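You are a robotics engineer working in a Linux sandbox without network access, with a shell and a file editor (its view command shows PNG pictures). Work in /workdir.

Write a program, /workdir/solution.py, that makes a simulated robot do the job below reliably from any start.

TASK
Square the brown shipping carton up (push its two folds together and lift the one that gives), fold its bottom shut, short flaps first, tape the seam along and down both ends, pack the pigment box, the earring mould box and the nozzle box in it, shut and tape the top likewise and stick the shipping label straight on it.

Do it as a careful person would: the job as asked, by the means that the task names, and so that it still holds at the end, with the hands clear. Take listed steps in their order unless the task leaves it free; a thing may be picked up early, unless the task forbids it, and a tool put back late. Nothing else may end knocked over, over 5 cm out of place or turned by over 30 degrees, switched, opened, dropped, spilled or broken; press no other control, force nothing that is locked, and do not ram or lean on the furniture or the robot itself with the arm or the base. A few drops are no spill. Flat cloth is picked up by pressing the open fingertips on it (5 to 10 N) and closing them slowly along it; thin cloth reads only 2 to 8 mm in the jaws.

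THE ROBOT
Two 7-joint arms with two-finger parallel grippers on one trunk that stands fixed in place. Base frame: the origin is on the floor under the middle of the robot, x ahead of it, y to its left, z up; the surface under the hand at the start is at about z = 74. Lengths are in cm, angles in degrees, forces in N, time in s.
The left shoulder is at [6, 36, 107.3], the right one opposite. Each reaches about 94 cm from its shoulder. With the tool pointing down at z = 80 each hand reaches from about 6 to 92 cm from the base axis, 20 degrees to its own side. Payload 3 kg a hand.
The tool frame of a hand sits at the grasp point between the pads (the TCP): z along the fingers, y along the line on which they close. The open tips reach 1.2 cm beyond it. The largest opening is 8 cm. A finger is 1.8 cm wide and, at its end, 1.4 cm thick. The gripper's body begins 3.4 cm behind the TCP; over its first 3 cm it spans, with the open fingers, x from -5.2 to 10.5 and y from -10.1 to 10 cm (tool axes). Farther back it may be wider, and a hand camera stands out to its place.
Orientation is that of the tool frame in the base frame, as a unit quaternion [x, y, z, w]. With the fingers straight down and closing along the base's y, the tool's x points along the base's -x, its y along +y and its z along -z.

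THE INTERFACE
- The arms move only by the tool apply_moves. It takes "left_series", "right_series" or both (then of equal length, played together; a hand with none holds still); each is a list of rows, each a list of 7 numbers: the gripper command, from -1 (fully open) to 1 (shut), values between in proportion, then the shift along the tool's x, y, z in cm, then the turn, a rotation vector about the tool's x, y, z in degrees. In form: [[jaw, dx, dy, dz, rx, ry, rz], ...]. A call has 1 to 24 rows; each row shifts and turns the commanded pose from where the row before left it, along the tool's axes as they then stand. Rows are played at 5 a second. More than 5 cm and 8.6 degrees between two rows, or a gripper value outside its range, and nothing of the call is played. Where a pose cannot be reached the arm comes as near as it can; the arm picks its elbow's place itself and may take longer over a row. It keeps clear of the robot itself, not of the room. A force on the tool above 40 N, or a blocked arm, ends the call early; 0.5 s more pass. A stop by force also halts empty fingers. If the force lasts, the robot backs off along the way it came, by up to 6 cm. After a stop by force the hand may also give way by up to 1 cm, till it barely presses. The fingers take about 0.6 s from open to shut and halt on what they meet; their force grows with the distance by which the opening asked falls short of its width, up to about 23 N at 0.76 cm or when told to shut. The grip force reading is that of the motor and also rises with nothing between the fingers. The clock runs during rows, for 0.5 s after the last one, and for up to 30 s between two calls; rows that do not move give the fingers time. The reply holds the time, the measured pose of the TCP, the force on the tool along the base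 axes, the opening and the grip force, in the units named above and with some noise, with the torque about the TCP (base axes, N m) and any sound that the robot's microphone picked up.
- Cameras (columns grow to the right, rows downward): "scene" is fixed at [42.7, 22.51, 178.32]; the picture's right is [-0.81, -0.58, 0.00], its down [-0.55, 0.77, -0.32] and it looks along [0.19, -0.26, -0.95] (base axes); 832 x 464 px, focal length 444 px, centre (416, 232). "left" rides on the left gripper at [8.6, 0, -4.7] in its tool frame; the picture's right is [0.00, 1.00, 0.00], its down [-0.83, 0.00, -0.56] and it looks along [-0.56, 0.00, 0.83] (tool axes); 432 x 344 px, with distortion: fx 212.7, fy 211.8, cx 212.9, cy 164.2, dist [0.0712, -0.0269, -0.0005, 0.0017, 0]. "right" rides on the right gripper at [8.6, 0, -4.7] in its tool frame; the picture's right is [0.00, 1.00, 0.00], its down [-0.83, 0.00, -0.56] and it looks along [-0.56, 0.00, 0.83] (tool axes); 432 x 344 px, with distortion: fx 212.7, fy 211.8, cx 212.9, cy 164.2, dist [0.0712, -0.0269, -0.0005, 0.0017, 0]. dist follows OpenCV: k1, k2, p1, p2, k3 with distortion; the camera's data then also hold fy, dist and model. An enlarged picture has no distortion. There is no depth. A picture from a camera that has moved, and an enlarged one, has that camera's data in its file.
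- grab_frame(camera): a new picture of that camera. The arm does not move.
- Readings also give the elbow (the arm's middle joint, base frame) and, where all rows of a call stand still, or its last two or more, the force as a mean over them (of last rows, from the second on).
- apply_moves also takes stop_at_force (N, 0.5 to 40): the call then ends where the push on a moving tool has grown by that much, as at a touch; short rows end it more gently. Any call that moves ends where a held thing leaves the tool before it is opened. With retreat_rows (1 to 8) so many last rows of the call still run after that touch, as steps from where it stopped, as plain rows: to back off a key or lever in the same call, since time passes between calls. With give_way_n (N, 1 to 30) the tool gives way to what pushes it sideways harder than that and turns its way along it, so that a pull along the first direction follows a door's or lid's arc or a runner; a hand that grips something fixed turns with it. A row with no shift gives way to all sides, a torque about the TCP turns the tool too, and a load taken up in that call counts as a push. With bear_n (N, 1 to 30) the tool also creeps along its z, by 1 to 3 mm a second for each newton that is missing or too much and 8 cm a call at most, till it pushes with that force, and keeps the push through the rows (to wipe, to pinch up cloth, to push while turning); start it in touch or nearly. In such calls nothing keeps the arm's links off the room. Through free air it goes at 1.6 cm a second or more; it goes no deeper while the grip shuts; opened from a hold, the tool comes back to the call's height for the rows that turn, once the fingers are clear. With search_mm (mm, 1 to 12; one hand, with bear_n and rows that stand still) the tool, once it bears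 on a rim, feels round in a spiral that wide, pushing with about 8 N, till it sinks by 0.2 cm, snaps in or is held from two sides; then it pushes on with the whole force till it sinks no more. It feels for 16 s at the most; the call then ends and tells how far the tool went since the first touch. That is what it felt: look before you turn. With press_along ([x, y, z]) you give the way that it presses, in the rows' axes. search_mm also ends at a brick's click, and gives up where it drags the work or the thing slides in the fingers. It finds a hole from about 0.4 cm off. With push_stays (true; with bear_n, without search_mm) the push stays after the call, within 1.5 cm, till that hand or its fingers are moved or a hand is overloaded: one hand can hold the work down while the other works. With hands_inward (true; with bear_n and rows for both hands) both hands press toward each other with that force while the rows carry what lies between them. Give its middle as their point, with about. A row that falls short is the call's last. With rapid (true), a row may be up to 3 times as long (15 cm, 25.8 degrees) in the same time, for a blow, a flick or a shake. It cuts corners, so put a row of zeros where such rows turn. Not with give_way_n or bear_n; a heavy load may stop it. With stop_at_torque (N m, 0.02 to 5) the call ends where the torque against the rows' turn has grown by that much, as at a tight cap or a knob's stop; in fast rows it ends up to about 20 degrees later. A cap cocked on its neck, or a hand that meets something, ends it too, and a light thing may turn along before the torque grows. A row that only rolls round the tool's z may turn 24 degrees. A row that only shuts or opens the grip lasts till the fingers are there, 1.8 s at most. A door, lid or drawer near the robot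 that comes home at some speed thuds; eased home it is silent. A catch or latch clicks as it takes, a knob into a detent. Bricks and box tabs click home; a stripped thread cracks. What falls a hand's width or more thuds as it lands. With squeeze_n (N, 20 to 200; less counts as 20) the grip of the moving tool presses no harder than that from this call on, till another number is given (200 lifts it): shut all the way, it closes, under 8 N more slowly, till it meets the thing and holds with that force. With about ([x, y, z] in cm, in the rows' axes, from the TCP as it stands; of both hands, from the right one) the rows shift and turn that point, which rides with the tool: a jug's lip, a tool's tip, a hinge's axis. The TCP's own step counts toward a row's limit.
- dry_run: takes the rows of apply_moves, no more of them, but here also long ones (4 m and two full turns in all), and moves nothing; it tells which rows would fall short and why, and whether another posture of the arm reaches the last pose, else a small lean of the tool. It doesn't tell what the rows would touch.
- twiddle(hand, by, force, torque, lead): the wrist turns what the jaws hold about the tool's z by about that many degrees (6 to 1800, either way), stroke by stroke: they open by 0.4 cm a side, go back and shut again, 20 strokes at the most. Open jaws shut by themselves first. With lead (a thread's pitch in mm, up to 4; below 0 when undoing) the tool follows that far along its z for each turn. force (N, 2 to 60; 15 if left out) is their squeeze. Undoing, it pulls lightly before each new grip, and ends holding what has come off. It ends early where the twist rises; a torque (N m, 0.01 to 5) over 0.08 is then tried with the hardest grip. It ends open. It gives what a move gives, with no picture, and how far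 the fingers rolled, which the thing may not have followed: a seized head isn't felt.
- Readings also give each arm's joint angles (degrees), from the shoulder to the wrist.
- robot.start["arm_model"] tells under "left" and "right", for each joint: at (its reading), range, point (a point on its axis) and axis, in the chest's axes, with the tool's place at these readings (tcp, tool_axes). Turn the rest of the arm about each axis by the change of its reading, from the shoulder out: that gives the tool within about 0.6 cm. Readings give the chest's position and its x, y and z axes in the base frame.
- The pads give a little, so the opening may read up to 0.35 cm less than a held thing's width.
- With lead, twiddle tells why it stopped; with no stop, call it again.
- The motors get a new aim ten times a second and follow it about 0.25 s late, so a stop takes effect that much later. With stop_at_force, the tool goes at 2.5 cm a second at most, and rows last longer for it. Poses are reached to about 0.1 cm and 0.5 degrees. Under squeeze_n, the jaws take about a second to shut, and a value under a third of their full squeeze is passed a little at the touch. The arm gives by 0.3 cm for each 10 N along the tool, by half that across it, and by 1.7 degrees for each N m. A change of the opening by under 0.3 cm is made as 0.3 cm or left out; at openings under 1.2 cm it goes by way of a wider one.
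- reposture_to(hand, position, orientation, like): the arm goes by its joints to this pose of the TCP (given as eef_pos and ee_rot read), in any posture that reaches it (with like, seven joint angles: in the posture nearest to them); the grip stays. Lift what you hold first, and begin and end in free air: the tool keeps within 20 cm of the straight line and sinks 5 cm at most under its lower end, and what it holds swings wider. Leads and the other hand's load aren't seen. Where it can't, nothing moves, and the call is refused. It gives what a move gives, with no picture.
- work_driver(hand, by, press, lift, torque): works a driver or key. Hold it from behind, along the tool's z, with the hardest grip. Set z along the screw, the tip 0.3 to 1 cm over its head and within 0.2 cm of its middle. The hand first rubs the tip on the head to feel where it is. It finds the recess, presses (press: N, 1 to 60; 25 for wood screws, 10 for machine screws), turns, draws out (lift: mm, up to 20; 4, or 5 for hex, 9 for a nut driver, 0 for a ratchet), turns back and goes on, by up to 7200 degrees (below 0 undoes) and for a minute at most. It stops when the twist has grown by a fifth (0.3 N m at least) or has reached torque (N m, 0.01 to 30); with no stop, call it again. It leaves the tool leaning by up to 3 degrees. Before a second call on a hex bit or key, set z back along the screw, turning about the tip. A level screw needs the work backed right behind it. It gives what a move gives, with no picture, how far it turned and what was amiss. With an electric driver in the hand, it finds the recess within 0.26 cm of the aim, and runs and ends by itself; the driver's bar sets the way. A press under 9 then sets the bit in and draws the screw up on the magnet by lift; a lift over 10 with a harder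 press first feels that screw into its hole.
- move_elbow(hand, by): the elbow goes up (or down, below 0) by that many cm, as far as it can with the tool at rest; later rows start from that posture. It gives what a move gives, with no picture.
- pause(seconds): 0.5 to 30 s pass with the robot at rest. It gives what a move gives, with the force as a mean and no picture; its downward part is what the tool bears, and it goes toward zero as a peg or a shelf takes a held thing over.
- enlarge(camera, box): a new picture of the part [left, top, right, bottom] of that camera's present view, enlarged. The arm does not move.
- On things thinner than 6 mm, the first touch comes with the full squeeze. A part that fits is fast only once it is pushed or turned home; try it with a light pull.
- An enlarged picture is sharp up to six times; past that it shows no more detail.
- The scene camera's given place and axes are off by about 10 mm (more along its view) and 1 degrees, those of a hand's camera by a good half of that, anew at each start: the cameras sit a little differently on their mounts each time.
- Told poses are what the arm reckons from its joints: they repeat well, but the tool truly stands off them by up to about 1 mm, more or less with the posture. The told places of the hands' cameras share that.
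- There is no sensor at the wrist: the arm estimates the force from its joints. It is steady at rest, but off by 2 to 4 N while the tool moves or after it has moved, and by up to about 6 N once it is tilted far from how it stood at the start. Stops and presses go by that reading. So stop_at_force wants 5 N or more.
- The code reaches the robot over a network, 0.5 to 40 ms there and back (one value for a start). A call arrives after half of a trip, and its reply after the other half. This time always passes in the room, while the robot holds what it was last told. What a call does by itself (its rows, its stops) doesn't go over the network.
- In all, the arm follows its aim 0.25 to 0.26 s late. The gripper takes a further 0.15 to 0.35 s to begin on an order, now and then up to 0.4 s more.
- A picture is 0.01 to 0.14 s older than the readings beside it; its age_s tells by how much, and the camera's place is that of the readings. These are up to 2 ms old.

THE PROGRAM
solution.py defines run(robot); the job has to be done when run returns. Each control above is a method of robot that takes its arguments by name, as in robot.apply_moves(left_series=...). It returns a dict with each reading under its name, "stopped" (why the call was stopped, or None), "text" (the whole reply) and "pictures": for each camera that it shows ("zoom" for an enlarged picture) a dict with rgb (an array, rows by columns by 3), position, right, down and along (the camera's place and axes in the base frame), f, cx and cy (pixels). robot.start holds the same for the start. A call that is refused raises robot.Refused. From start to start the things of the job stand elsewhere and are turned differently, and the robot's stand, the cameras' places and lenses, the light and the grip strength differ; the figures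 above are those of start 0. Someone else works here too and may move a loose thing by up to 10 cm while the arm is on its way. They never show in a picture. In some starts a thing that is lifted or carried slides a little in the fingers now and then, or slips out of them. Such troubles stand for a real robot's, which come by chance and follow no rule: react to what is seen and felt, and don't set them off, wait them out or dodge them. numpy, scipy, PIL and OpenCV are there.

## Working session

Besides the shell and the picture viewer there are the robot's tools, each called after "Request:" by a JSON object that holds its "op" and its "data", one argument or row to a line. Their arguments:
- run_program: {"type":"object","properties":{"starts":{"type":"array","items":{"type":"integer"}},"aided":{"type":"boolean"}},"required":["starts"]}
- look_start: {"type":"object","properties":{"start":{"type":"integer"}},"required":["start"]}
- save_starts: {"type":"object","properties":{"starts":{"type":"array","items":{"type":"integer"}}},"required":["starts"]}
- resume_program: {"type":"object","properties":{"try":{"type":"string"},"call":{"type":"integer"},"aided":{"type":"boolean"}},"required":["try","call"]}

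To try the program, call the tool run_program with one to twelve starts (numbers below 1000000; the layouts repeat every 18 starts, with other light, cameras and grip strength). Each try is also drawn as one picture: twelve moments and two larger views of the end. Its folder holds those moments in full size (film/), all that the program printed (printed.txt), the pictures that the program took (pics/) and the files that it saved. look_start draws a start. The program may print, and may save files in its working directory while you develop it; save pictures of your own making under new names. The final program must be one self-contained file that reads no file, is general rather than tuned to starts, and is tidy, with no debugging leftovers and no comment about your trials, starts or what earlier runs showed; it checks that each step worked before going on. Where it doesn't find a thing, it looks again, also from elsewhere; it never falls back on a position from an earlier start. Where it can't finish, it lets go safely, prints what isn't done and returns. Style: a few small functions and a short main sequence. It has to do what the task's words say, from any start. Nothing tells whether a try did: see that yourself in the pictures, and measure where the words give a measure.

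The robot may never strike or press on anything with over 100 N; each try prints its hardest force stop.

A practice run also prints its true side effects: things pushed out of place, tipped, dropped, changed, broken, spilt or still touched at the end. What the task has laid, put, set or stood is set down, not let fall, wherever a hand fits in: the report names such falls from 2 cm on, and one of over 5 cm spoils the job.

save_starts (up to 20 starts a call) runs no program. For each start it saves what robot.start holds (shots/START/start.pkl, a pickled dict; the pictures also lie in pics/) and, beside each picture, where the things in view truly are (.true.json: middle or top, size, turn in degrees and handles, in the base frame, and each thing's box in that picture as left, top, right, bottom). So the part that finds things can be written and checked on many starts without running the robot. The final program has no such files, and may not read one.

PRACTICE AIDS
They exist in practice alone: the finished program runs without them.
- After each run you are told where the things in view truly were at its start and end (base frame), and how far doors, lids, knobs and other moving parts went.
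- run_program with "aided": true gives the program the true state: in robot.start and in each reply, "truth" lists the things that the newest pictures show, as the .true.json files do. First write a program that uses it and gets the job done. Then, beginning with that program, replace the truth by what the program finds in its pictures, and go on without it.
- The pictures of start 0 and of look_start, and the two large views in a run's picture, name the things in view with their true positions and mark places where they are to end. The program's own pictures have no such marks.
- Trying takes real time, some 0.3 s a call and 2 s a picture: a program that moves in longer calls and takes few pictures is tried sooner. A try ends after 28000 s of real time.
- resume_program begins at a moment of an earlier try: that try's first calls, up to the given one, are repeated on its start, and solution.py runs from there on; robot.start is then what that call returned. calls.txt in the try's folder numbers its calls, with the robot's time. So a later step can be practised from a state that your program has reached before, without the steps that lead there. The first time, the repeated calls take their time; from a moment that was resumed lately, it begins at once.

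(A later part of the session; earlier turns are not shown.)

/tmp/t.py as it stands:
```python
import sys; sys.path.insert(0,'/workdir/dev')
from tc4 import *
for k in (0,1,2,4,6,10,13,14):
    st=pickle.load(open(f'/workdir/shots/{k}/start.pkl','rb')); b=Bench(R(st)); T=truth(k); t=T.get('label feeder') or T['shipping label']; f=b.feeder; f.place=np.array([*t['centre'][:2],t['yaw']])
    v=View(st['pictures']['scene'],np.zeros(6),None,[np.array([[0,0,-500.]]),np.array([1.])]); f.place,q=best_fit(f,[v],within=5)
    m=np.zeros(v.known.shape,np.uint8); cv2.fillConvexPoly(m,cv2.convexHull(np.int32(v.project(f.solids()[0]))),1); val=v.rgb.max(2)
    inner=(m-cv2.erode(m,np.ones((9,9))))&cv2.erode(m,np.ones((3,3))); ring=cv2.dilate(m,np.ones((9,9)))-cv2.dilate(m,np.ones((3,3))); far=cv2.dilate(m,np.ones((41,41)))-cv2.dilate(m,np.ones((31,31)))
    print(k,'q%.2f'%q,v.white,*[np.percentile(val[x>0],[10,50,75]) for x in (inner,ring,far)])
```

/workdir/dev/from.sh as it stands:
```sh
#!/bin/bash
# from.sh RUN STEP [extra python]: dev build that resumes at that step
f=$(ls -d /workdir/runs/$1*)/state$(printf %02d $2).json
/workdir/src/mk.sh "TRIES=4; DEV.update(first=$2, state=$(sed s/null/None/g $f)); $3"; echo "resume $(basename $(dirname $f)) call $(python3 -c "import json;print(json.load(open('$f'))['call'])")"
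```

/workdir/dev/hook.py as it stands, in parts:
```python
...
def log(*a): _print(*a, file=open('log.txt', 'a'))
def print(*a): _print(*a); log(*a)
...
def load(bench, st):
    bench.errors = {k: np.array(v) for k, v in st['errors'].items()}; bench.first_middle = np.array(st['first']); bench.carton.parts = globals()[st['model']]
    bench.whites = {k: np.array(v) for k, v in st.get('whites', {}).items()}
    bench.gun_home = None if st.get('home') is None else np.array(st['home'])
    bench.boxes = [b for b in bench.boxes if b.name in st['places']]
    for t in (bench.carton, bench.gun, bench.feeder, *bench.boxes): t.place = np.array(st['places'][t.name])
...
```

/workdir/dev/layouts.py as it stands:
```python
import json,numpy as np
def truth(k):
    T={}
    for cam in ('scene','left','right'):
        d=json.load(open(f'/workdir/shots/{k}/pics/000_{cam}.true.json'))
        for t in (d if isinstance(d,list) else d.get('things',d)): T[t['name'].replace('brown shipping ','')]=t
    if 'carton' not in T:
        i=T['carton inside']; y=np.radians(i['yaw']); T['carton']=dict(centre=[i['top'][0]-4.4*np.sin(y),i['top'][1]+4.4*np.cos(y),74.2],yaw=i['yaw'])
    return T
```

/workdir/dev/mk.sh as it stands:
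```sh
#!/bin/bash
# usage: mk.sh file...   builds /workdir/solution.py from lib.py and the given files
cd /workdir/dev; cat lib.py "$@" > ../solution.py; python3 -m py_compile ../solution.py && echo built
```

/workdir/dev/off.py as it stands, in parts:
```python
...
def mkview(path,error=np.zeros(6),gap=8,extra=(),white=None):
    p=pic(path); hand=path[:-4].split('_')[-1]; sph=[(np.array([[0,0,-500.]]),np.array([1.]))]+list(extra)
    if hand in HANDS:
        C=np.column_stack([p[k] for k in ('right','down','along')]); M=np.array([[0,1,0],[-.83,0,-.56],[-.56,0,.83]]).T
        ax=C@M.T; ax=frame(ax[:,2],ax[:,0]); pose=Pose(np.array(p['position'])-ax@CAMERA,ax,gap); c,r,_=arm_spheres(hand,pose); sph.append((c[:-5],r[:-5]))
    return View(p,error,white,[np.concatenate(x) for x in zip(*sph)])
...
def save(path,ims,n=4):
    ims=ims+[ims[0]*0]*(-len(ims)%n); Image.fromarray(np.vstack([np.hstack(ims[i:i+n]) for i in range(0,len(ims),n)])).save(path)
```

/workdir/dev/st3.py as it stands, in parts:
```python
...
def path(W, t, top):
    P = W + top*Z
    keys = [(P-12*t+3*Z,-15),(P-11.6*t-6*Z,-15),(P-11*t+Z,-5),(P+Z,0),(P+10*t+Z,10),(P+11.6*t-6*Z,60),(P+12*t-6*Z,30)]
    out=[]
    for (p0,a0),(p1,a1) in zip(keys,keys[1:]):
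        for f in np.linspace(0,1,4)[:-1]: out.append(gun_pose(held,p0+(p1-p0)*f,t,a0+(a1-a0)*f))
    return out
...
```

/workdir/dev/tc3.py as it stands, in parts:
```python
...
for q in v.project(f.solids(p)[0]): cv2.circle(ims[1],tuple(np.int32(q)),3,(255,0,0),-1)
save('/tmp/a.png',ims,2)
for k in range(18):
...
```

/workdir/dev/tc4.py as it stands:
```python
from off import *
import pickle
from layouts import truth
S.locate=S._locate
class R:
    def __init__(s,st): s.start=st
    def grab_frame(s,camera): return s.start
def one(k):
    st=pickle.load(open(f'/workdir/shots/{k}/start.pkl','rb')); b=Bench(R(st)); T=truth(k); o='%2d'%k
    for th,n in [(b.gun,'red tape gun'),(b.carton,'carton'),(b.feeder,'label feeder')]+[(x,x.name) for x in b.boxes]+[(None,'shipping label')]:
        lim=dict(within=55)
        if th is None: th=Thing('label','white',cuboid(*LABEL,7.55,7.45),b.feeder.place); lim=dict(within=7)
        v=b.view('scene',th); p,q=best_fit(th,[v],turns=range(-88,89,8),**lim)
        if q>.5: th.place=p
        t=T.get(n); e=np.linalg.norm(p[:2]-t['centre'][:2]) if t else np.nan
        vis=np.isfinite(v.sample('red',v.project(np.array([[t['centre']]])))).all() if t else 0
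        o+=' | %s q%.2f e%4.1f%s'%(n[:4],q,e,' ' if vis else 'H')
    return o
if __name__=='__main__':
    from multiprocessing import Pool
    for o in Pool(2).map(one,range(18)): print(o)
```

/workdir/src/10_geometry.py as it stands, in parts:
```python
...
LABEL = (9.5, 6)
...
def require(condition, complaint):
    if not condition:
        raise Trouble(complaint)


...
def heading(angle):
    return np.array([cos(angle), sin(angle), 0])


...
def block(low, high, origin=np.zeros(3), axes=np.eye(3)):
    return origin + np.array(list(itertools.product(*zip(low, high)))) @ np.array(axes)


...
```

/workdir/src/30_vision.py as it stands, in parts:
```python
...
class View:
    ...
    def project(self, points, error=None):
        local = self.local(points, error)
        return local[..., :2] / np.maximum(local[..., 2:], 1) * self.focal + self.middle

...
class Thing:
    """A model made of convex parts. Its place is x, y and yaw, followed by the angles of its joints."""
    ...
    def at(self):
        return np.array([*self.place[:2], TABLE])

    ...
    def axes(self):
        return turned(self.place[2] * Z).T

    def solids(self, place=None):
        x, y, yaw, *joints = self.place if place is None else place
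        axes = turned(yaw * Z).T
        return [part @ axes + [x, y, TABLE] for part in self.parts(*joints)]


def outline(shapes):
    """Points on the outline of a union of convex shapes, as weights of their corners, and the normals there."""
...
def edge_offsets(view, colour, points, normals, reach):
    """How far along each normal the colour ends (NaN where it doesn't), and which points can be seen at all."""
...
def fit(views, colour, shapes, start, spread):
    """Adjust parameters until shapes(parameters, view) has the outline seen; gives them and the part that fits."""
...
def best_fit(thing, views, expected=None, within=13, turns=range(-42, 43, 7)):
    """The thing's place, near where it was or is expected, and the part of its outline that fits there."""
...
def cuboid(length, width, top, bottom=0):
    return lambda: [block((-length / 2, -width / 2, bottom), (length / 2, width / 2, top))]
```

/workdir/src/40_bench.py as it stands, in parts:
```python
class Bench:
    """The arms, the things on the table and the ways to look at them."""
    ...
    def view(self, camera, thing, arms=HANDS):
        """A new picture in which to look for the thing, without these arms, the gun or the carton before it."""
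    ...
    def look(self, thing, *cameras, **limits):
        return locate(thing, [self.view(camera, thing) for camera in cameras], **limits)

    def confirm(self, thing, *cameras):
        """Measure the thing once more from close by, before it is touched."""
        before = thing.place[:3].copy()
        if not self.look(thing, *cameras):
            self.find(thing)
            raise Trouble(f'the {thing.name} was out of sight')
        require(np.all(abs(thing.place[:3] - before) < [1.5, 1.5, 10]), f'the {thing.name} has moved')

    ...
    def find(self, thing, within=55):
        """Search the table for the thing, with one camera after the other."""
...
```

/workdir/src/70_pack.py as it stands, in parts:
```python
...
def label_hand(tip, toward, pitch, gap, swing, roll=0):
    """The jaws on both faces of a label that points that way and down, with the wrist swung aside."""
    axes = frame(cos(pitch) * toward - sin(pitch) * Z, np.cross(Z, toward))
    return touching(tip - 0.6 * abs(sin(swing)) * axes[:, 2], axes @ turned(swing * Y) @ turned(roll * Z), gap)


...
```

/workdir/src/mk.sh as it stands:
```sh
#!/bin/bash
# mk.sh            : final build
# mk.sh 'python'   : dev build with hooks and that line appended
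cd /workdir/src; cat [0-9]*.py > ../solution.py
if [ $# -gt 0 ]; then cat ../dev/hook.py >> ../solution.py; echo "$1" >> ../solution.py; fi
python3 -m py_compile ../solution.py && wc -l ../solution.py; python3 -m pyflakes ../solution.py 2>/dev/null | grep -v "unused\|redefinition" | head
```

```bash
cd /workdir && python3 - <<'EOF'
import sys; sys.path.insert(0,'dev'); from ed import sub
sub('30','''            else:
                tint = np.clip((value - 0.55) / 0.4, 0, 1) * (saturation < 0.25)
                tint = tint if colour == 'white' else np.clip((0.65 - value) / 0.2, 0, 1)
''','''            elif colour == 'white':
                tint = np.clip((value - 0.5) / 0.4, 0, 1) * (saturation < 0.25)
            else:
                tint = -1.3 * np.log(np.clip(value, 0.22, 1))
''')
sub('30','''        scores[np.linalg.norm(steps, axis=2) > within] = 0''','''        scores[(np.linalg.norm(steps, axis=2) > within) | (plane[..., 0] < TRUNK)] = 0''')
sub('10','''TRIES = 6''','''TRUNK = 27                              # what is seen nearer than this x belongs to the robot
TRIES = 6''')
sub('30',''', 'warm': (16, 26, 0.5)}''','''}''')
EOF
src/mk.sh "TRIES=3"; cd dev; python3 /tmp/t.py | cut -c1-8 | tr '\n' ' '; python3 tc4.py | cut -d'|' -f1,4,8 | paste - -; cat > /tmp/t2.py <<'EOF'
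import sys; sys.path.insert(0,'/workdir/dev')
from off import *
for run in ('079_start0','079_start2','079_start7','071_start4'):
    P=sorted(glob.glob(f'/workdir/runs/{run}/pics/*scene.png')); v=mkview(P[5]); f=Thing('f','dark',cuboid(11.8,10.5,7.5),(60,25,0))
    p,q=best_fit(f,[v],within=55,turns=range(-88,89,8)); l=Thing('label','white',cuboid(*LABEL,7.55,7.45),p); print(run,p,q,best_fit(l,[v],within=7,turns=range(-88,89,8)))
EOF
python3 /tmp/t2.py
```

```text
1301 ../solution.py
0 q0.78  1 q0.80  2 q0.55  4 q0.87  6 q0.70  10 q0.82 13 q0.63 14 q0.86  0 | labe q0.19 e 5.5  | ship q0.03 e10.2 	 1 | labe q0.28 e 8.9  | ship q0.04 e17.6 
 2 | labe q0.21 e38.3H | ship q0.03 e13.1H	 3 | labe q0.37 e42.7H | ship q0.00 e 7.7H
 4 | labe q0.86 e 2.6  | ship q1.00 e 2.7 	 5 | labe q0.32 e33.7H | ship q0.00 e 8.9H
 6 | labe q0.14 e59.8  | ship q0.00 e13.5H	 7 | labe q0.12 e50.9H | ship q0.24 e19.3H
 8 | labe q0.23 e54.2H | ship q0.00 e 5.5H	 9 | labe q0.28 e34.8H | ship q0.00 e12.4H
10 | labe q0.74 e 3.0  | ship q0.76 e 3.0 	11 | labe q0.00 e14.6H | ship q0.36 e21.0H
12 | labe q0.19 e30.2H | ship q0.36 e18.5H	13 | labe q0.94 e 2.8H | ship q0.60 e 2.2H
14 | labe q0.86 e nanH | ship q0.95 e 2.1 	15 | labe q0.36 e15.8H | ship q0.00 e16.1H
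16 | labe q0.09 e54.7H | ship q0.00 e 9.8H	17 | labe q0.33 e35.8H | ship q0.16 e20.8H
079_start0 [ 64.6   33.23 -23.49] 0.25 (array([  65.94,   39.86, -116.54]), np.float64(0.39473684210526316))
079_start2 [61.96 34.67 78.48] 0.8082191780821918 (array([ 57.93,  35.49, -11.28]), np.float64(1.0))
079_start7 [ 28.11  44.44 -90.06] 0.4918032786885246 (array([ 36.43,  40.95, -88.42]), np.float64(0.32432432432432434))
071_start4 [ 36.94  49.01 -76.09] 0.14492753623188406 (array([ 27.83,  47.34, -49.96]), np.float64(0.34146341463414637))
```

```bash
cd /workdir/dev; cat > /tmp/t2.py <<'EOF'
import sys; sys.path.insert(0,'/workdir/dev')
from tc4 import *
def test(name,v,true=None):
    l=Thing('label','white',cuboid(*LABEL,7.55,7.45),(60,25,0)); p,q=best_fit(l,[v],within=40,turns=range(-88,89,8)); o='%s label %s q%.2f'%(name,np.round(p),q)
    f=Thing('f','dark',cuboid(10.5,11.8,7.5),p); R_=[]
    for sg in (1,-1):
        pl=p+sg*3.55*heading(p[2]); R_.append(S.fit([v],'dark',lambda pp,v:[v.project(s) for s in f.solids(pp)],pl,[1,1,3]))
    print(o,*['%s q%.2f'%(np.round(a),b) for a,b in R_],true)
for run in ('079_start0','079_start2','079_start7','071_start4'):
    P=sorted(glob.glob(f'/workdir/runs/{run}/pics/*scene.png')); test(run,mkview(P[5]))
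for k in (0,1,2,4,6,10,12,13,14):
    st=pickle.load(open(f'/workdir/shots/{k}/start.pkl','rb')); b=Bench(R(st)); test(k,b.view('scene',b.feeder),truth(k)['shipping label']['centre'])
EOF
python3 /tmp/t2.py
```

```text
079_start0 label [ 46.  14. -90.] q0.44 [ 46.  10. -90.] q0.00 [ 46.  17. -90.] q0.00 None
079_start2 label [ 58.  35. -11.] q1.00 [ 62.  35. -11.] q0.81 [ 55.  36. -11.] q0.15 None
079_start7 label [51. 38. 37.] q1.00 [54. 40. 37.] q0.86 [48. 36. 37.] q0.16 None
071_start4 label [64. 40. 26.] q1.00 [68. 41. 26.] q0.87 [61. 38. 26.] q0.14 None
0 label [ 65.  42. -28.] q0.95 [ 69.  40. -28.] q0.78 [ 62.  44. -28.] q0.15 [67.2, 40.7, 81.5]
1 label [39. 32. 14.] q1.00 [43. 33. 13.] q0.82 [35. 32. 14.] q0.09 [39.1, 32.7, 81.5]
2 label [39.  3. 90.] q0.46 [40.  7. 90.] q0.02 [41. -2. 90.] q0.17 [57.3, 35.4, 81.5]
4 label [64. 40. 26.] q1.00 [68. 41. 26.] q0.86 [61. 38. 26.] q0.14 [66.6, 38.1, 81.5]
6 label [56. -7. 90.] q0.42 [55. -4. 90.] q0.03 [ 55. -11.  90.] q0.02 [73.4, 26.5, 81.5]
10 label [56. 26. -3.] q0.76 [60. 25. -3.] q0.97 [52. 26. -3.] q0.16 [58.4, 27.6, 81.5]
12 label [47.  2.  7.] q0.45 [51.  2.  7.] q0.00 [44.  1.  7.] q0.02 [59.2, 32.5, 81.5]
13 label [63. 27. 14.] q0.60 [66. 29. 17.] q0.94 [59. 26. 14.] q0.16 [60.4, 27.5, 81.5]
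14 label [73. 25. 23.] q0.95 [77. 27. 23.] q0.86 [70. 24. 23.] q0.20 [71.4, 24.3, 81.5]
```

```bash
cd /workdir && python3 - <<'EOF'
import sys; sys.path.insert(0,'dev'); from ed import sub
sub('30','''def cuboid(''','''def feeder_top():
    """What shows of the feeder's dark top round the label, which overhangs it toward -x."""
    return [block((x, left, 7.3), (5.25, right, 7.5)) for x, left, right in ((-5.25, 5.9, 3), (-5.25, -3, -5.9), (1.2, 5.9, -5.9))]


def cuboid(''')
sub('40','''cuboid(11.8, 10.5, 7.5), (60''','''feeder_top, (60''')
EOF
src/mk.sh "TRIES=3"; cd dev; cat > /tmp/t2.py <<'EOF'
import sys; sys.path.insert(0,'/workdir/dev')
from tc4 import *
ims=[]
def test(name,v,true=None):
    f=Thing('f','dark',feeder_top,(60,25,0)); p,q=best_fit(f,[v],within=55,turns=range(-88,89,8)); f.place=p
    l=Thing('label','white',cuboid(*LABEL,7.55,7.45),p); pl,ql=best_fit(l,[v],within=7); print(name,np.round(p),'q%.2f'%q,np.round(pl),'q%.2f'%ql,f.axes[:2,:2]@(pl-p)[:2],true)
    d=np.clip(v.project(f.at+7.5*Z),60,[770,400]).astype(int); im=np.clip(v.rgb*150,0,255).astype(np.uint8); im[~v.known]//=2
    sh=[v.project(s) for s in f.solids()]; w,n=outline(sh); P=w@np.vstack(sh); off,vis=edge_offsets(v,'dark',P,n,3)
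    for a,o in zip(P,off): im[int(a[1]+.5)%464,int(a[0]+.5)%832]=(0,255,0) if abs(o)<1.5 else (255,0,0)
    ims.append(cv2.resize(im[d[1]-60:d[1]+60,d[0]-60:d[0]+60],None,fx=2,fy=2,interpolation=0))
for run in ('079_start0','079_start2','079_start7','071_start4'):
    P=sorted(glob.glob(f'/workdir/runs/{run}/pics/*scene.png')); test(run,mkview(P[5]))
for k in (0,1,2,4,6,10,13,14):
    st=pickle.load(open(f'/workdir/shots/{k}/start.pkl','rb')); b=Bench(R(st)); test(k,b.view('scene',b.feeder),truth(k)['shipping label']['centre'])
save('/tmp/a.png',ims,6)
EOF
python3 /tmp/t2.py
```

```text
1306 ../solution.py
079_start0 [ 69.  40. -28.] q0.61 [ 65.  42. -28.] q0.95 [-4.13 -0.02] None
079_start2 [ 62.  35. -11.] q0.62 [ 58.  35. -11.] q1.00 [-4.12 -0.02] None
079_start7 [54. 40. 37.] q0.83 [51. 38. 37.] q1.00 [-3.81  0.02] None
071_start4 [68. 41. 26.] q0.66 [64. 40. 26.] q1.00 [-4.07 -0.09] None
0 [ 69.  40. -28.] q0.61 [ 65.  42. -28.] q0.95 [-4.15 -0.03] [67.2, 40.7, 81.5]
1 [ 41.  31. -77.] q0.52 [39. 32.  4.] q0.57 [-2.05 -1.87] [39.1, 32.7, 81.5]
2 [ 62.  35. -11.] q0.78 [ 58.  36. -11.] q0.96 [-4.07  0.  ] [57.3, 35.4, 81.5]
4 [68. 41. 26.] q0.66 [64. 40. 26.] q1.00 [-4.06 -0.09] [66.6, 38.1, 81.5]
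6 [78. 28. 13.] q0.71 [75. 27. 14.] q0.84 [-3.95  0.05] [73.4, 26.5, 81.5]
10 [60. 25. -4.] q0.98 [56. 26. -4.] q0.76 [-3.79  0.07] [58.4, 27.6, 81.5]
13 [66. 29. 19.] q0.78 [63. 27. 19.] q0.60 [-3.98  0.04] [60.4, 27.5, 81.5]
14 [77. 27. 23.] q0.73 [73. 25. 23.] q0.95 [-4.05 -0.06] [71.4, 24.3, 81.5]
```

View /tmp/a.png

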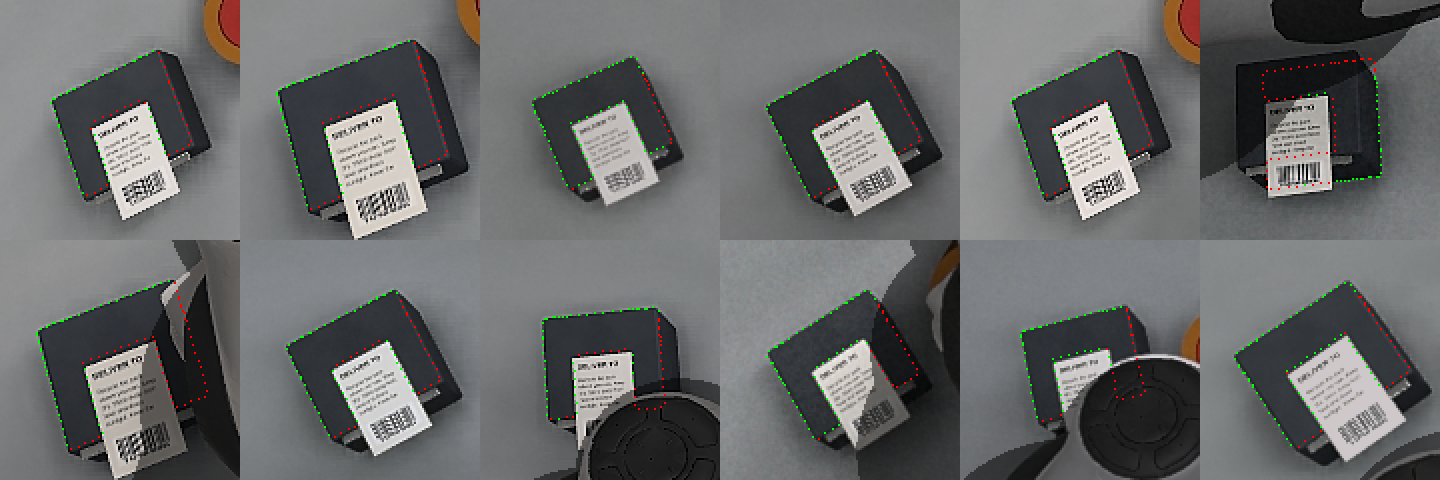

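```bash
cd /workdir && python3 - <<'EOF'
import sys; sys.path.insert(0,'dev'); from ed import sub
sub('30','((-5.25, 5.9, 3), (-5.25, -3, -5.9), (1.2, 5.9, -5.9))','((-4.8, 5.9, 3), (-4.8, -3, -5.9), (0.7, 5.9, -5.9))')
sub('70','''    def at(ahead, up, gap, *grip):
        toward = label.axes[0] * np.sign(label.axes[0] @ (bench.feeder.at - label.at))
        return label_hand(label.at + (ahead - 3.4) * toward + (7.5 + up) * Z, toward, 50, gap, *grip)
''','''    def at(ahead, up, gap, *grip):
        return label_hand(label.at + (ahead - 3.4) * label.axes[0] + (7.5 + up) * Z, label.axes[0], 50, gap, *grip)
''')
sub('70','''    bench.find(bench.feeder)
    label = Thing('label', 'white', cuboid(*LABEL, 7.55, 7.45), bench.feeder.place)
    bench.find(label, 7)
''','''    bench.find(bench.feeder)
    label = Thing('label', 'white', cuboid(*LABEL, 7.55, 7.45), bench.feeder.place - 4 * bench.feeder.axes[0])
    require(bench.look(label, 'scene', within=2, turns=[0]), 'there is no label on the feeder')
''')
EOF
src/mk.sh "TRIES=3"; cd dev; python3 /tmp/t2.py | cut -c1-40 | paste - - -; cd ..; dev/from.sh 079_start2 12
```

```text
1305 ../solution.py
079_start0 [ 69.  40. -29.] q0.71 [ 65. 	079_start2 [ 62.  35. -11.] q0.71 [ 58. 	079_start7 [54. 40. 37.] q0.73 [51. 38. 
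071_start4 [68. 41. 26.] q0.74 [64. 40. 	0 [ 69.  40. -29.] q0.71 [ 65.  42. -28.	1 [ 41.  31. -77.] q0.65 [ 38.  30. -76.
2 [ 62.  35. -11.] q0.90 [ 58.  36. -11.	4 [68. 41. 26.] q0.74 [64. 40. 26.] q1.0	6 [78. 28. 13.] q0.79 [75. 27. 14.] q0.8
10 [60. 25. -4.] q0.89 [56. 26. -4.] q0.	13 [66. 29. 19.] q0.77 [63. 27. 19.] q0.	14 [77. 27. 23.] q0.76 [73. 25. 23.] q0.
1305 ../solution.py
resume 079_start2 call 246
```

```bash
cd /workdir && python3 - <<'EOF'
import sys; sys.path.insert(0,'dev'); from ed import sub
sub('70','''    require(bench.look(label, 'scene', within=2, turns=[0]), 'there is no label on the feeder')
''','')
sub('70','''    bench.confirm(label, 'left')
''','''    require(bench.look(label, 'left', within=3), 'the label is not seen on the feeder')
''')
EOF
dev/from.sh 079_start2 12
```

```text
1304 ../solution.py
resume 079_start2 call 246
```

Request:
{"op": "resume_program", "data": {
  "try": "079_start2",
  "call": 246,
  "aided": true
}}

```text
start 2: the program ran to its end; ended at 1015 s after 323 calls; force stops 0; side effects: earring mould box was let fall 3 cm into its place; picture: runs/080_start2/film.png
truly, at the start (base frame, cm): brown shipping carton middle [53.4, -7.5, 74.2], turned -101.0 degrees; pigment box middle [73.8, -23.8, 75.7], turned 79.0 degrees; brown shipping carton inside top [49.0, -6.6, 81.3], turned -101.0 degrees; earring mould box middle [62.1, -42.8, 75.5], turned 155.0 degrees; nozzle box middle [72.6, -8.6, 75.4], turned 115.0 degrees; shipping label middle [57.3, 35.4, 81.5], turned -102.0 degrees; red tape gun middle [60.6, 17.7, 76.9], turned -5.0 degrees; label feeder middle [60.8, 34.7, 77.7], turned -102.0 degrees; brown shipping carton left bottom flap middle [45.9, -2.9, 74.8], turned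 to 0.0 degrees (shut 90.0, open 0.0); brown shipping carton left wall middle [54.0, -4.5, 74.8], turned to 2.0 degrees (shut 90.0, open 0.0); brown shipping carton back wall middle [50.6, -21.2, 75.1], turned to 178.0 degrees (shut 90.0, open 0.0); brown shipping carton front bottom flap middle [44.9, -5.7, 74.2], turned to 0.0 degrees (shut 90.0, open 0.0); brown shipping carton back top flap middle [59.0, -22.9, 75.1], turned to 0.0 degrees (shut 90.0, open 0.0); brown shipping carton left top flap middle [62.0, -6.1, 74.8], turned to 0.0 degrees (shut 90.0, open 0.0); brown shipping carton back bottom flap middle [42.1, -19.5, 75.1], turned to 0.0 degrees (shut 90.0, open 0.0); brown shipping carton front top flap middle [61.8, -9.2, 74.2], turned to 0.0 degrees (shut 90.0, open 0.0)
truly, at the end (base frame, cm): brown shipping carton middle [56.9, -10.5, 79.2], turned 15.0 degrees; shipping label middle [32.6, 56.0, 103.3], turned 180.0 degrees
truly, parts that move: brown shipping carton left bottom flap turns from 90 (shut) to 0 (open) degrees: 0 at the start, -0.1 to 109.8 on the way, 89.7 at the end; brown shipping carton left wall turns from 90 (shut) to 0 (open) degrees: 2 at the start, 2 to 135 on the way, 89.9 at the end; brown shipping carton back wall turns from 90 (shut) to 0 (open) degrees: 178 at the start, 45 to 178 on the way, 90.1 at the end; brown shipping carton front bottom flap turns from 90 (shut) to 0 (open) degrees: 0 at the start, -96.1 to 90.7 on the way, 90 at the end; brown shipping carton back top flap turns from 90 (shut) to 0 (open) degrees: 0 at the start, -94.8 to 90.3 on the way, 90.3 at the end; brown shipping carton left top flap turns from 90 (shut) to 0 (open) degrees: 0 at the start, -0.4 to 108.9 on the way, 90 at the end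; brown shipping carton back bottom flap turns from 90 (shut) to 0 (open) degrees: 0 at the start, -94.7 to 90.3 on the way, 90 at the end; brown shipping carton front top flap turns from 90 (shut) to 0 (open) degrees: 0 at the start, -95 to 90.7 on the way, 90.3 at the end
Trying to pack the nozzle box: the nozzle box is not in the fingers
Trying to stick the label on: it found no way there; nothing moved
Trying to stick the label on: the label feeder is not to be seen
Trying to stick the label on: the label is not seen on the feeder
Trying to stick the label on: the label feeder is not to be seen
FAILED stick the label on
```

```bash
cd /workdir; grep -v "roller" runs/080_start2/log.txt | cut -c1-200; tail -32 runs/080_start2/joints.txt | head -24
```

```text
== 12 pack the pigment box call 246 t 444
  inside pigment scene 0.0
  L1 pigment q0.28 [ 74 -24  78] err [ 0.12 -0.19 -0.92] 
  L2 carton q0.88 [ 58 -15  19  91 -52   2 -53  -1] err [ 0.12 -0.04 -0.55] BTF=-53 FTF=-53
  L3 carton q0.80 [ 53 -14  19  89 -55   3 -51   0] err [ 0.2   0.18 -0.23] BTF=-53 FTF=-53
  L4 pigment q1.00 [ 74 -24  79] err [ 0.01  0.06 -0.45] 
  L5 carton q0.78 [ 53 -14  19  91 -52   2 -52   0] err [ 0.03  0.08 -0.37] BTF=-53 FTF=-53
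   . 280 lower_into:1057 r[-3  0  9]
  inside pigment right 45.1
  L6 carton q0.84 [ 53 -14  19  89 -54   3 -51   0] err [ 0.18  0.16 -0.21] BTF=-53 FTF=-53
== 13 pack the earring mould box call 290 t 513
  inside earring scene 0.0
  L7 earring q0.88 [ 62 -43 -26] err [ 0.01 -0.11 -0.7 ] 
  L8 earring q1.00 [ 62 -43 -25] err [-0.08  0.05 -0.06] 
  L9 carton q0.76 [ 53 -14  19  91 -57  20 -52   2] err [ 0.02  0.09 -0.21] BTF=-53 FTF=-53
   . 308 lower_into:1057 r[-4 -1 13]
  inside earring right 40.1
  L10 carton q0.81 [ 53 -14  19  89 -55   3 -51  -1] err [ 0.21  0.17 -0.22] BTF=-53 FTF=-53
== 14 pack the nozzle box call 318 t 557
  inside nozzle  scene 0.6
  L11 nozzle  q0.97 [ 73  -9 -62] err [ 0.31 -0.06  2.89] 
  L12 nozzle  q0.99 [ 73  -8 -64] err [0.03 0.12 0.75] 
Trying to pack the nozzle box: the nozzle box is not in the fingers
  L13 carton q0.81 [ 53 -14  19  89 -55   3 -51   0] err [ 0.2   0.16 -0.26] BTF=-53 FTF=-53
  inside nozzle  scene 0.6
  L14 nozzle  q0.87 [ 71   0 -64] err [ 0.27 -0.16  0.12] 
  L15 nozzle  q0.99 [ 71   0 -64] err [ 0.06  0.07 -0.36] 
  L16 carton q0.82 [ 53 -14  19  91 -58  11 -52   7] err [ 0.04  0.09 -0.1 ] BTF=-53 FTF=-53
  inside nozzle  right 39.5
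  L17 carton q0.84 [ 53 -14  19  89 -54   3 -51   0] err [ 0.19  0.16 -0.18] BTF=-53 FTF=-53
== 15 bring the carton back call 365 t 632
  L18 carton q0.82 [ 53 -14  19  90 -53   0 -52   2] err [-0.02 -0.05  0.11] BTF=-53 FTF=-53
  L19 carton q0.83 [ 59 -16  21  89 -52   2 -52   0] err [ 0.16  0.1  -0.45] BTF=-53 FTF=-53
== 16 fold the far top flap call 380 t 658
  L20 carton q0.79 [ 59 -16  20  90 -57   0 -53   2] err [-0.06 -0.09 -0.6 ] BTF=-53 FTF=-53
   . 386 fold_short_flap:817 r[-1  0  7]
  L21 carton q0.88 [ 59 -16  21  89 -52  67 -52   1] err [ 0.08  0.01 -0.44] BTF=-53 FTF=-53 RTF=64
== 17 fold the near top flap call 396 t 687
  L22 carton q0.88 [ 59 -16  21  90 -54  70 -52   1] err [ 0.09 -0.08 -0.25] BTF=-53 FTF=-53 RTF=64
   . 402 fold_short_flap:817 r[-2  1  6]
  L23 carton q0.88 [ 59 -16  21  89 -52  73 -51  65] err [ 0.13  0.07 -0.45] BTF=-53 FTF=-53 LTF=63 RTF=64
== 18 fold the long top flaps call 412 t 716
  L24 carton q0.94 [ 59 -16  21  90 -52  79 -54  72] err [ 0.13 -0.09 -0.03] BTF=-53 FTF=-53 LTF=63 RTF=64
   . 419 fold_long_flaps:851 r[0 1 6]
   . 420 push:842 l[-4  4 16] r[ 0 -2  5]
   . 421 fold_long_flaps:853 l[-1  0 15]
   . 422 push:842 l[-2  3 16] r[-2 -5 14]
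   . 425 rise:234 l[ 4 -2  1]
  L25 carton q0.83 [ 59 -17  15  90  52  81  53  81] err [ 0.26 -0.04 -0.04] BTF=50 FTF=50 LTF=87 RTF=87
== 19 tape the top call 431 t 756
  L26 tape gu q0.97 [61 18 -4] err [ 0.17  0.04 -0.39] 
  L27 tape gu q0.92 [61 18 -4] err [ 0.02  0.01 -0.49] 
   . 442 rise:234 r[ 1  1 -5]
  L29 carton q0.85 [ 59 -18  15  91  51  81  49  81] err [ 0.34 -0.07 -0.38] BTF=50 FTF=50 LTF=87 RTF=87
   . 460 lay_tape:958  heard: rip, rip, rip, rip
   . 468 lay_tape:966  heard: snap
   . 472 travel:239 r[-3  3 -3]
  L30 carton q0.90 [ 59 -17  15  89  83  91  90  89] err [ 0.22  0.04 -0.  ] 
== 20 put the tape gun back call 483 t 865
  L31 tape gu q1.00 [61 18 -5] err [ 0.17 -0.01  0.  ] 
== 21 stick the label on call 487 t 872
  L32 label f q0.71 [ 62  35 -12] err [ 0.72 -0.2   0.03] 
  L33 label q0.68 [ 57  36 -12] err [ 0.03  0.11 -0.1 ] 
   . 494 grip:227 l[4 2 7]
Trying to stick the label on: it found no way there; nothing moved
  L34 carton q0.89 [ 59 -17  15  89  82  92  85  89] err [ 0.21  0.03 -0.03] 
  L35 label f q0.47 [ 62  35 -12] err [ 0.72 -0.2   0.03] 
  L36 label f q0.35 [ 62  35 -12] err [ 0.72 -0.2   0.03] 
  L37 label f q0.21 [ 62  35 -12] err [ 0.72 -0.2   0.03] 
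Trying to stick the label on: the label feeder is not to be seen
  L38 carton q0.87 [ 59 -17  15  89  83  93  85  89] err [ 0.2   0.04 -0.03] 
  L39 label f q0.48 [ 62  35 -12] err [ 0.72 -0.2   0.03] 
  L40 label f q0.91 [36 15  0] err [-24.4  -19.34  12.26] 
  L41 label q0.11 [32 15  0] err [0.2  0.34 1.26] 
Trying to stick the label on: the label is not seen on the feeder
  L42 carton q0.82 [ 59 -17  15  90  84  93  84  89] err [ 0.18  0.05 -0.16] 
  L43 label f q0.47 [36 15  0] err [-24.4  -19.34  12.26] 
  L44 label f q0.13 [36 15  0] err [-24.4  -19.34  12.26] 
  L45 label f q0.42 [36 15  0] err [-24.4  -19.34  12.26] 
Trying to stick the label on: the label feeder is not to be seen
FAILED stick the label on
528 travel:239 -18 -46 -11 157 -9 69 -23 | -13 -47 -16 157 -12 70 -19 |
529 reposture:245 -31 -46 0 157 0 68 -31 | -13 -47 -16 157 -12 70 -20 |
530 reposture:245 -31 -46 0 157 0 68 -31 | -31 -46 0 157 0 68 -31 |
532 travel:239 -31 -46 0 157 0 68 -31 | 17 35 30 82 -10 57 -39 |
534 rise:234 -31 -46 0 157 0 68 -31 | 17 33 30 77 -9 64 -40 |
535 travel:239 -31 -46 0 157 0 68 -31 | -31 -46 0 157 0 68 -31 |
536 reposture:245 -31 -46 0 157 0 68 -31 | -31 -46 0 157 0 68 -31 |
537 reposture:245 49 -26 3 150 -50 70 -1 | -31 -45 0 157 0 68 -31 |
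538 take_label:1120 53 -18 11 163 -49 62 19 | -31 -45 0 157 0 68 -31 |
540 <lambda>:1164 55 -20 13 161 -45 65 18 | -31 -46 0 155 0 71 -31 |
541 rise:234 58 -34 11 156 -39 79 3 | -31 -46 0 155 0 71 -31 |
542 travel:239 22 -65 -43 154 -39 84 5 | -31 -46 0 155 0 71 -31 |
543 reposture:245 -31 -46 0 157 0 68 -31 | -31 -46 0 155 0 71 -31 |
544 travel:239 5 -4 30 119 9 54 -35 | -3 -20 0 136 11 60 -75 |
545 reposture:245 17 -3 18 119 8 54 -34 | -3 -20 0 136 11 60 -75 |
546 reposture:245 17 -3 18 119 8 54 -34 | 21 -22 -22 136 1 59 -67 |
550 travel:239 -19 -47 -10 157 -8 68 -24 | -12 -47 -16 157 -12 69 -19 |
551 reposture:245 -31 -46 0 157 0 68 -31 | -12 -47 -16 157 -12 69 -19 |
552 reposture:245 -31 -46 0 157 0 68 -31 | -30 -45 0 157 0 68 -31 |
554 travel:239 -31 -46 0 157 0 68 -31 | 15 3 35 125 -4 52 -55 |
556 rise:234 -31 -46 0 157 0 68 -31 | 15 -2 35 120 0 62 -58 |
557 travel:239 -31 -46 0 157 0 68 -31 | -30 -45 -1 157 0 68 -31 |
558 reposture:245 -31 -46 0 157 0 68 -31 | -30 -45 0 157 0 68 -31 |
559 travel:239 9 -40 10 165 5 55 -70 | -30 -45 0 157 0 68 -31 |
```

```bash
cd /workdir && grep -n "^48[7-9]\|^49[0-9]\|^50[0-3]" runs/080_start2/joints.txt | cut -d: -f2- ; python3 -c "
from PIL import Image; import numpy as np
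f=['080_start2/L033','080_start2/L035','080_start2/L040']
i=[np.array(Image.open('runs/%s.jpg'%x)) for x in f]
Image.fromarray(np.hstack(i)).save('/tmp/a.png')"; sed -n 1,60p dev/kin.py; cat dev/tl3.py
```

```text
489 reposture:245 -74 -17 70 132 74 40 17 | -31 -46 0 157 0 68 -31 |
490 take_label:1120 -72 -10 70 148 96 31 -12 | -31 -46 0 157 0 68 -31 |
492 take_label:1122 -59 23 53 142 122 13 -61 | -31 -46 0 157 0 68 -31 |
493 take_label:1123 -58 25 55 138 120 9 -58 | -31 -46 0 157 0 68 -31 |
494 grip:227 -58 25 55 138 121 10 -58 | -31 -46 0 157 0 68 -31 |
495 take_label:1125 -96 14 98 146 85 10 -12 | -31 -45 0 157 0 68 -31 |
496 take_label:1125 -105 15 106 146 76 10 -3 | -31 -45 0 157 0 68 -31 |
497 take_label:1126 -123 11 125 136 44 19 33 | -31 -46 0 157 0 68 -31 |
498 <lambda>:1164 -129 16 129 138 36 20 38 | -30 -46 0 155 0 71 -31 |
499 travel:239 -147 74 131 153 -46 92 12 | -30 -46 0 155 0 71 -31 |
500 reposture:245 -31 -46 0 157 0 68 -31 | -30 -46 0 155 0 71 -31 |
501 travel:239 5 -3 30 119 8 54 -35 | -2 -20 -1 136 11 61 -75 |
502 reposture:245 17 -3 18 119 8 54 -34 | -2 -20 -1 136 11 61 -75 |
503 reposture:245 17 -3 18 119 8 54 -34 | 20 -22 -22 136 1 60 -67 |
import pickle, numpy as np
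from scipy.spatial.transform import Rotation as Rot
_s = pickle.load(open('/workdir/shots/0/start.pkl', 'rb'))
class Arm:
    def __init__(s, model, chest):
        s.at = np.array(model['at']); s.lim = np.array(model['range']); s.pt = np.array(model['point']) + chest
        s.ax = np.array(model['axis']); s.ax /= np.linalg.norm(s.ax, axis=1)[:, None]
        s.tcp = np.array(model['tcp']) + chest; s.R = Rot.from_matrix(np.array(model['tool_axes']).T).as_matrix()
        s.K = [np.array([[0, -a[2], a[1]], [a[2], 0, -a[0]], [-a[1], a[0], 0]]) for a in s.ax]; s.K2 = [k @ k for k in s.K]
    def fk(s, q):
        R, t = np.eye(3), np.zeros(3); pts, axs = [], []
        for i, d in enumerate(np.radians(q - s.at)):
            pts.append(R @ s.pt[i] + t); axs.append(R @ s.ax[i])
            Q = np.eye(3) + np.sin(d) * s.K[i] + (1 - np.cos(d)) * s.K2[i]
            t = t + R @ (s.pt[i] - Q @ s.pt[i]); R = R @ Q
        return R @ s.tcp + t, R @ s.R, np.array(pts), np.array(axs)
    def ik(s, p, R, q, iters=60, centre=0.05):
        q = np.array(q, float); mid = s.lim.mean(1); half = (s.lim[:, 1] - s.lim[:, 0]) / 2
        for it in range(iters):
            a, A, pts, axs = s.fk(q)
            e = np.r_[(p - a) / 30, Rot.from_matrix(R @ A.T).as_rotvec()]
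            if np.linalg.norm(e) < 1e-3 and it > 3: break
            J = np.vstack([np.cross(axs, a - pts).T / 30, axs.T])
            Ji = J.T @ np.linalg.inv(J @ J.T + 1e-3 * np.eye(6))
            n = (q - mid) / half
            dq = Ji @ e + (np.eye(7) - Ji @ J) @ (-centre * n ** 5 * 4)
            q = np.clip(q + np.degrees(dq * min(1, 0.4 / np.abs(dq).max())), s.lim[:, 0] + 1, s.lim[:, 1] - 1)
        return q, np.linalg.norm(e)
    def margin(s, q): return np.minimum(q - s.lim[:, 0], s.lim[:, 1] - q).min()
ARM = {h: Arm(_s['arm_model'][h], np.array(_s['chest position'])) for h in ('left', 'right')}
import sys; sys.path.insert(0,'/workdir/dev'); sys.path.insert(0,'/workdir')
from tl import *
from multiprocessing import Pool
def H(tip,t,p,b,r=1): return touching(tip,frame(cos(p)*t-sin(p)*Z,np.cross(Z,t))@turned(b*Y)@turned((r<0)*180*Z),3)
def rel(pose):
    w=pose.at-20.7*pose.axes[:,2]; return (bearing(pose.axes[:,2])-bearing(w-SHOULDER['left'])+180)%360-180
def follow(poses,like):
    q=np.array(like,float); m=999; qs=[]
    for i,p in enumerate(poses):
        q,e=A.ik(p.at,p.axes,q,iters=100 if i==0 else 25,centre=0.03); m=min(m,A.margin(q) if e<2e-3 else -1); qs.append(q)
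    return m,qs
P=int(sys.argv[1])
def one(k):
    c,t,ok=lab(k); o='%2d'%k
    for beta in (-40,-30,-20,-10,0,10,20,30,40):
        r=rel(H(c-3.4*t,t,P,beta))
        path=[H(c+(a-3.4)*t+u*Z,t,P,beta,r) for a,u in ((-4,14),(-4,7),(-4,.4),(0,0),(1,6),(1,14))]
        m,qs=follow(path,[0,0,0,130,-100,30,40] if r>0 else [0,0,0,130,100,30,-50])
        W=WS[k]; far=heading(W[2]); top=np.array([*W[:2],TABLE+10.46])+3.5*heading(W[2]+90)
        lay=[H(top+a*far+u*Z,far,p,beta,r) for a,u,p in ((-1.6,12,35),(-1.6,5.7,35),(-3.2,1.7,50),(-8,4.2,50))]
        m2,q2=follow(lay,[0,20,0,110,-70,30,30 if r>0 else -150])
        o+=' |%4.0f %2.0f %2.0f'%(r,m,m2)
    return o
if __name__=='__main__':
    for o in Pool(2).map(one,range(18)): print(o)
```

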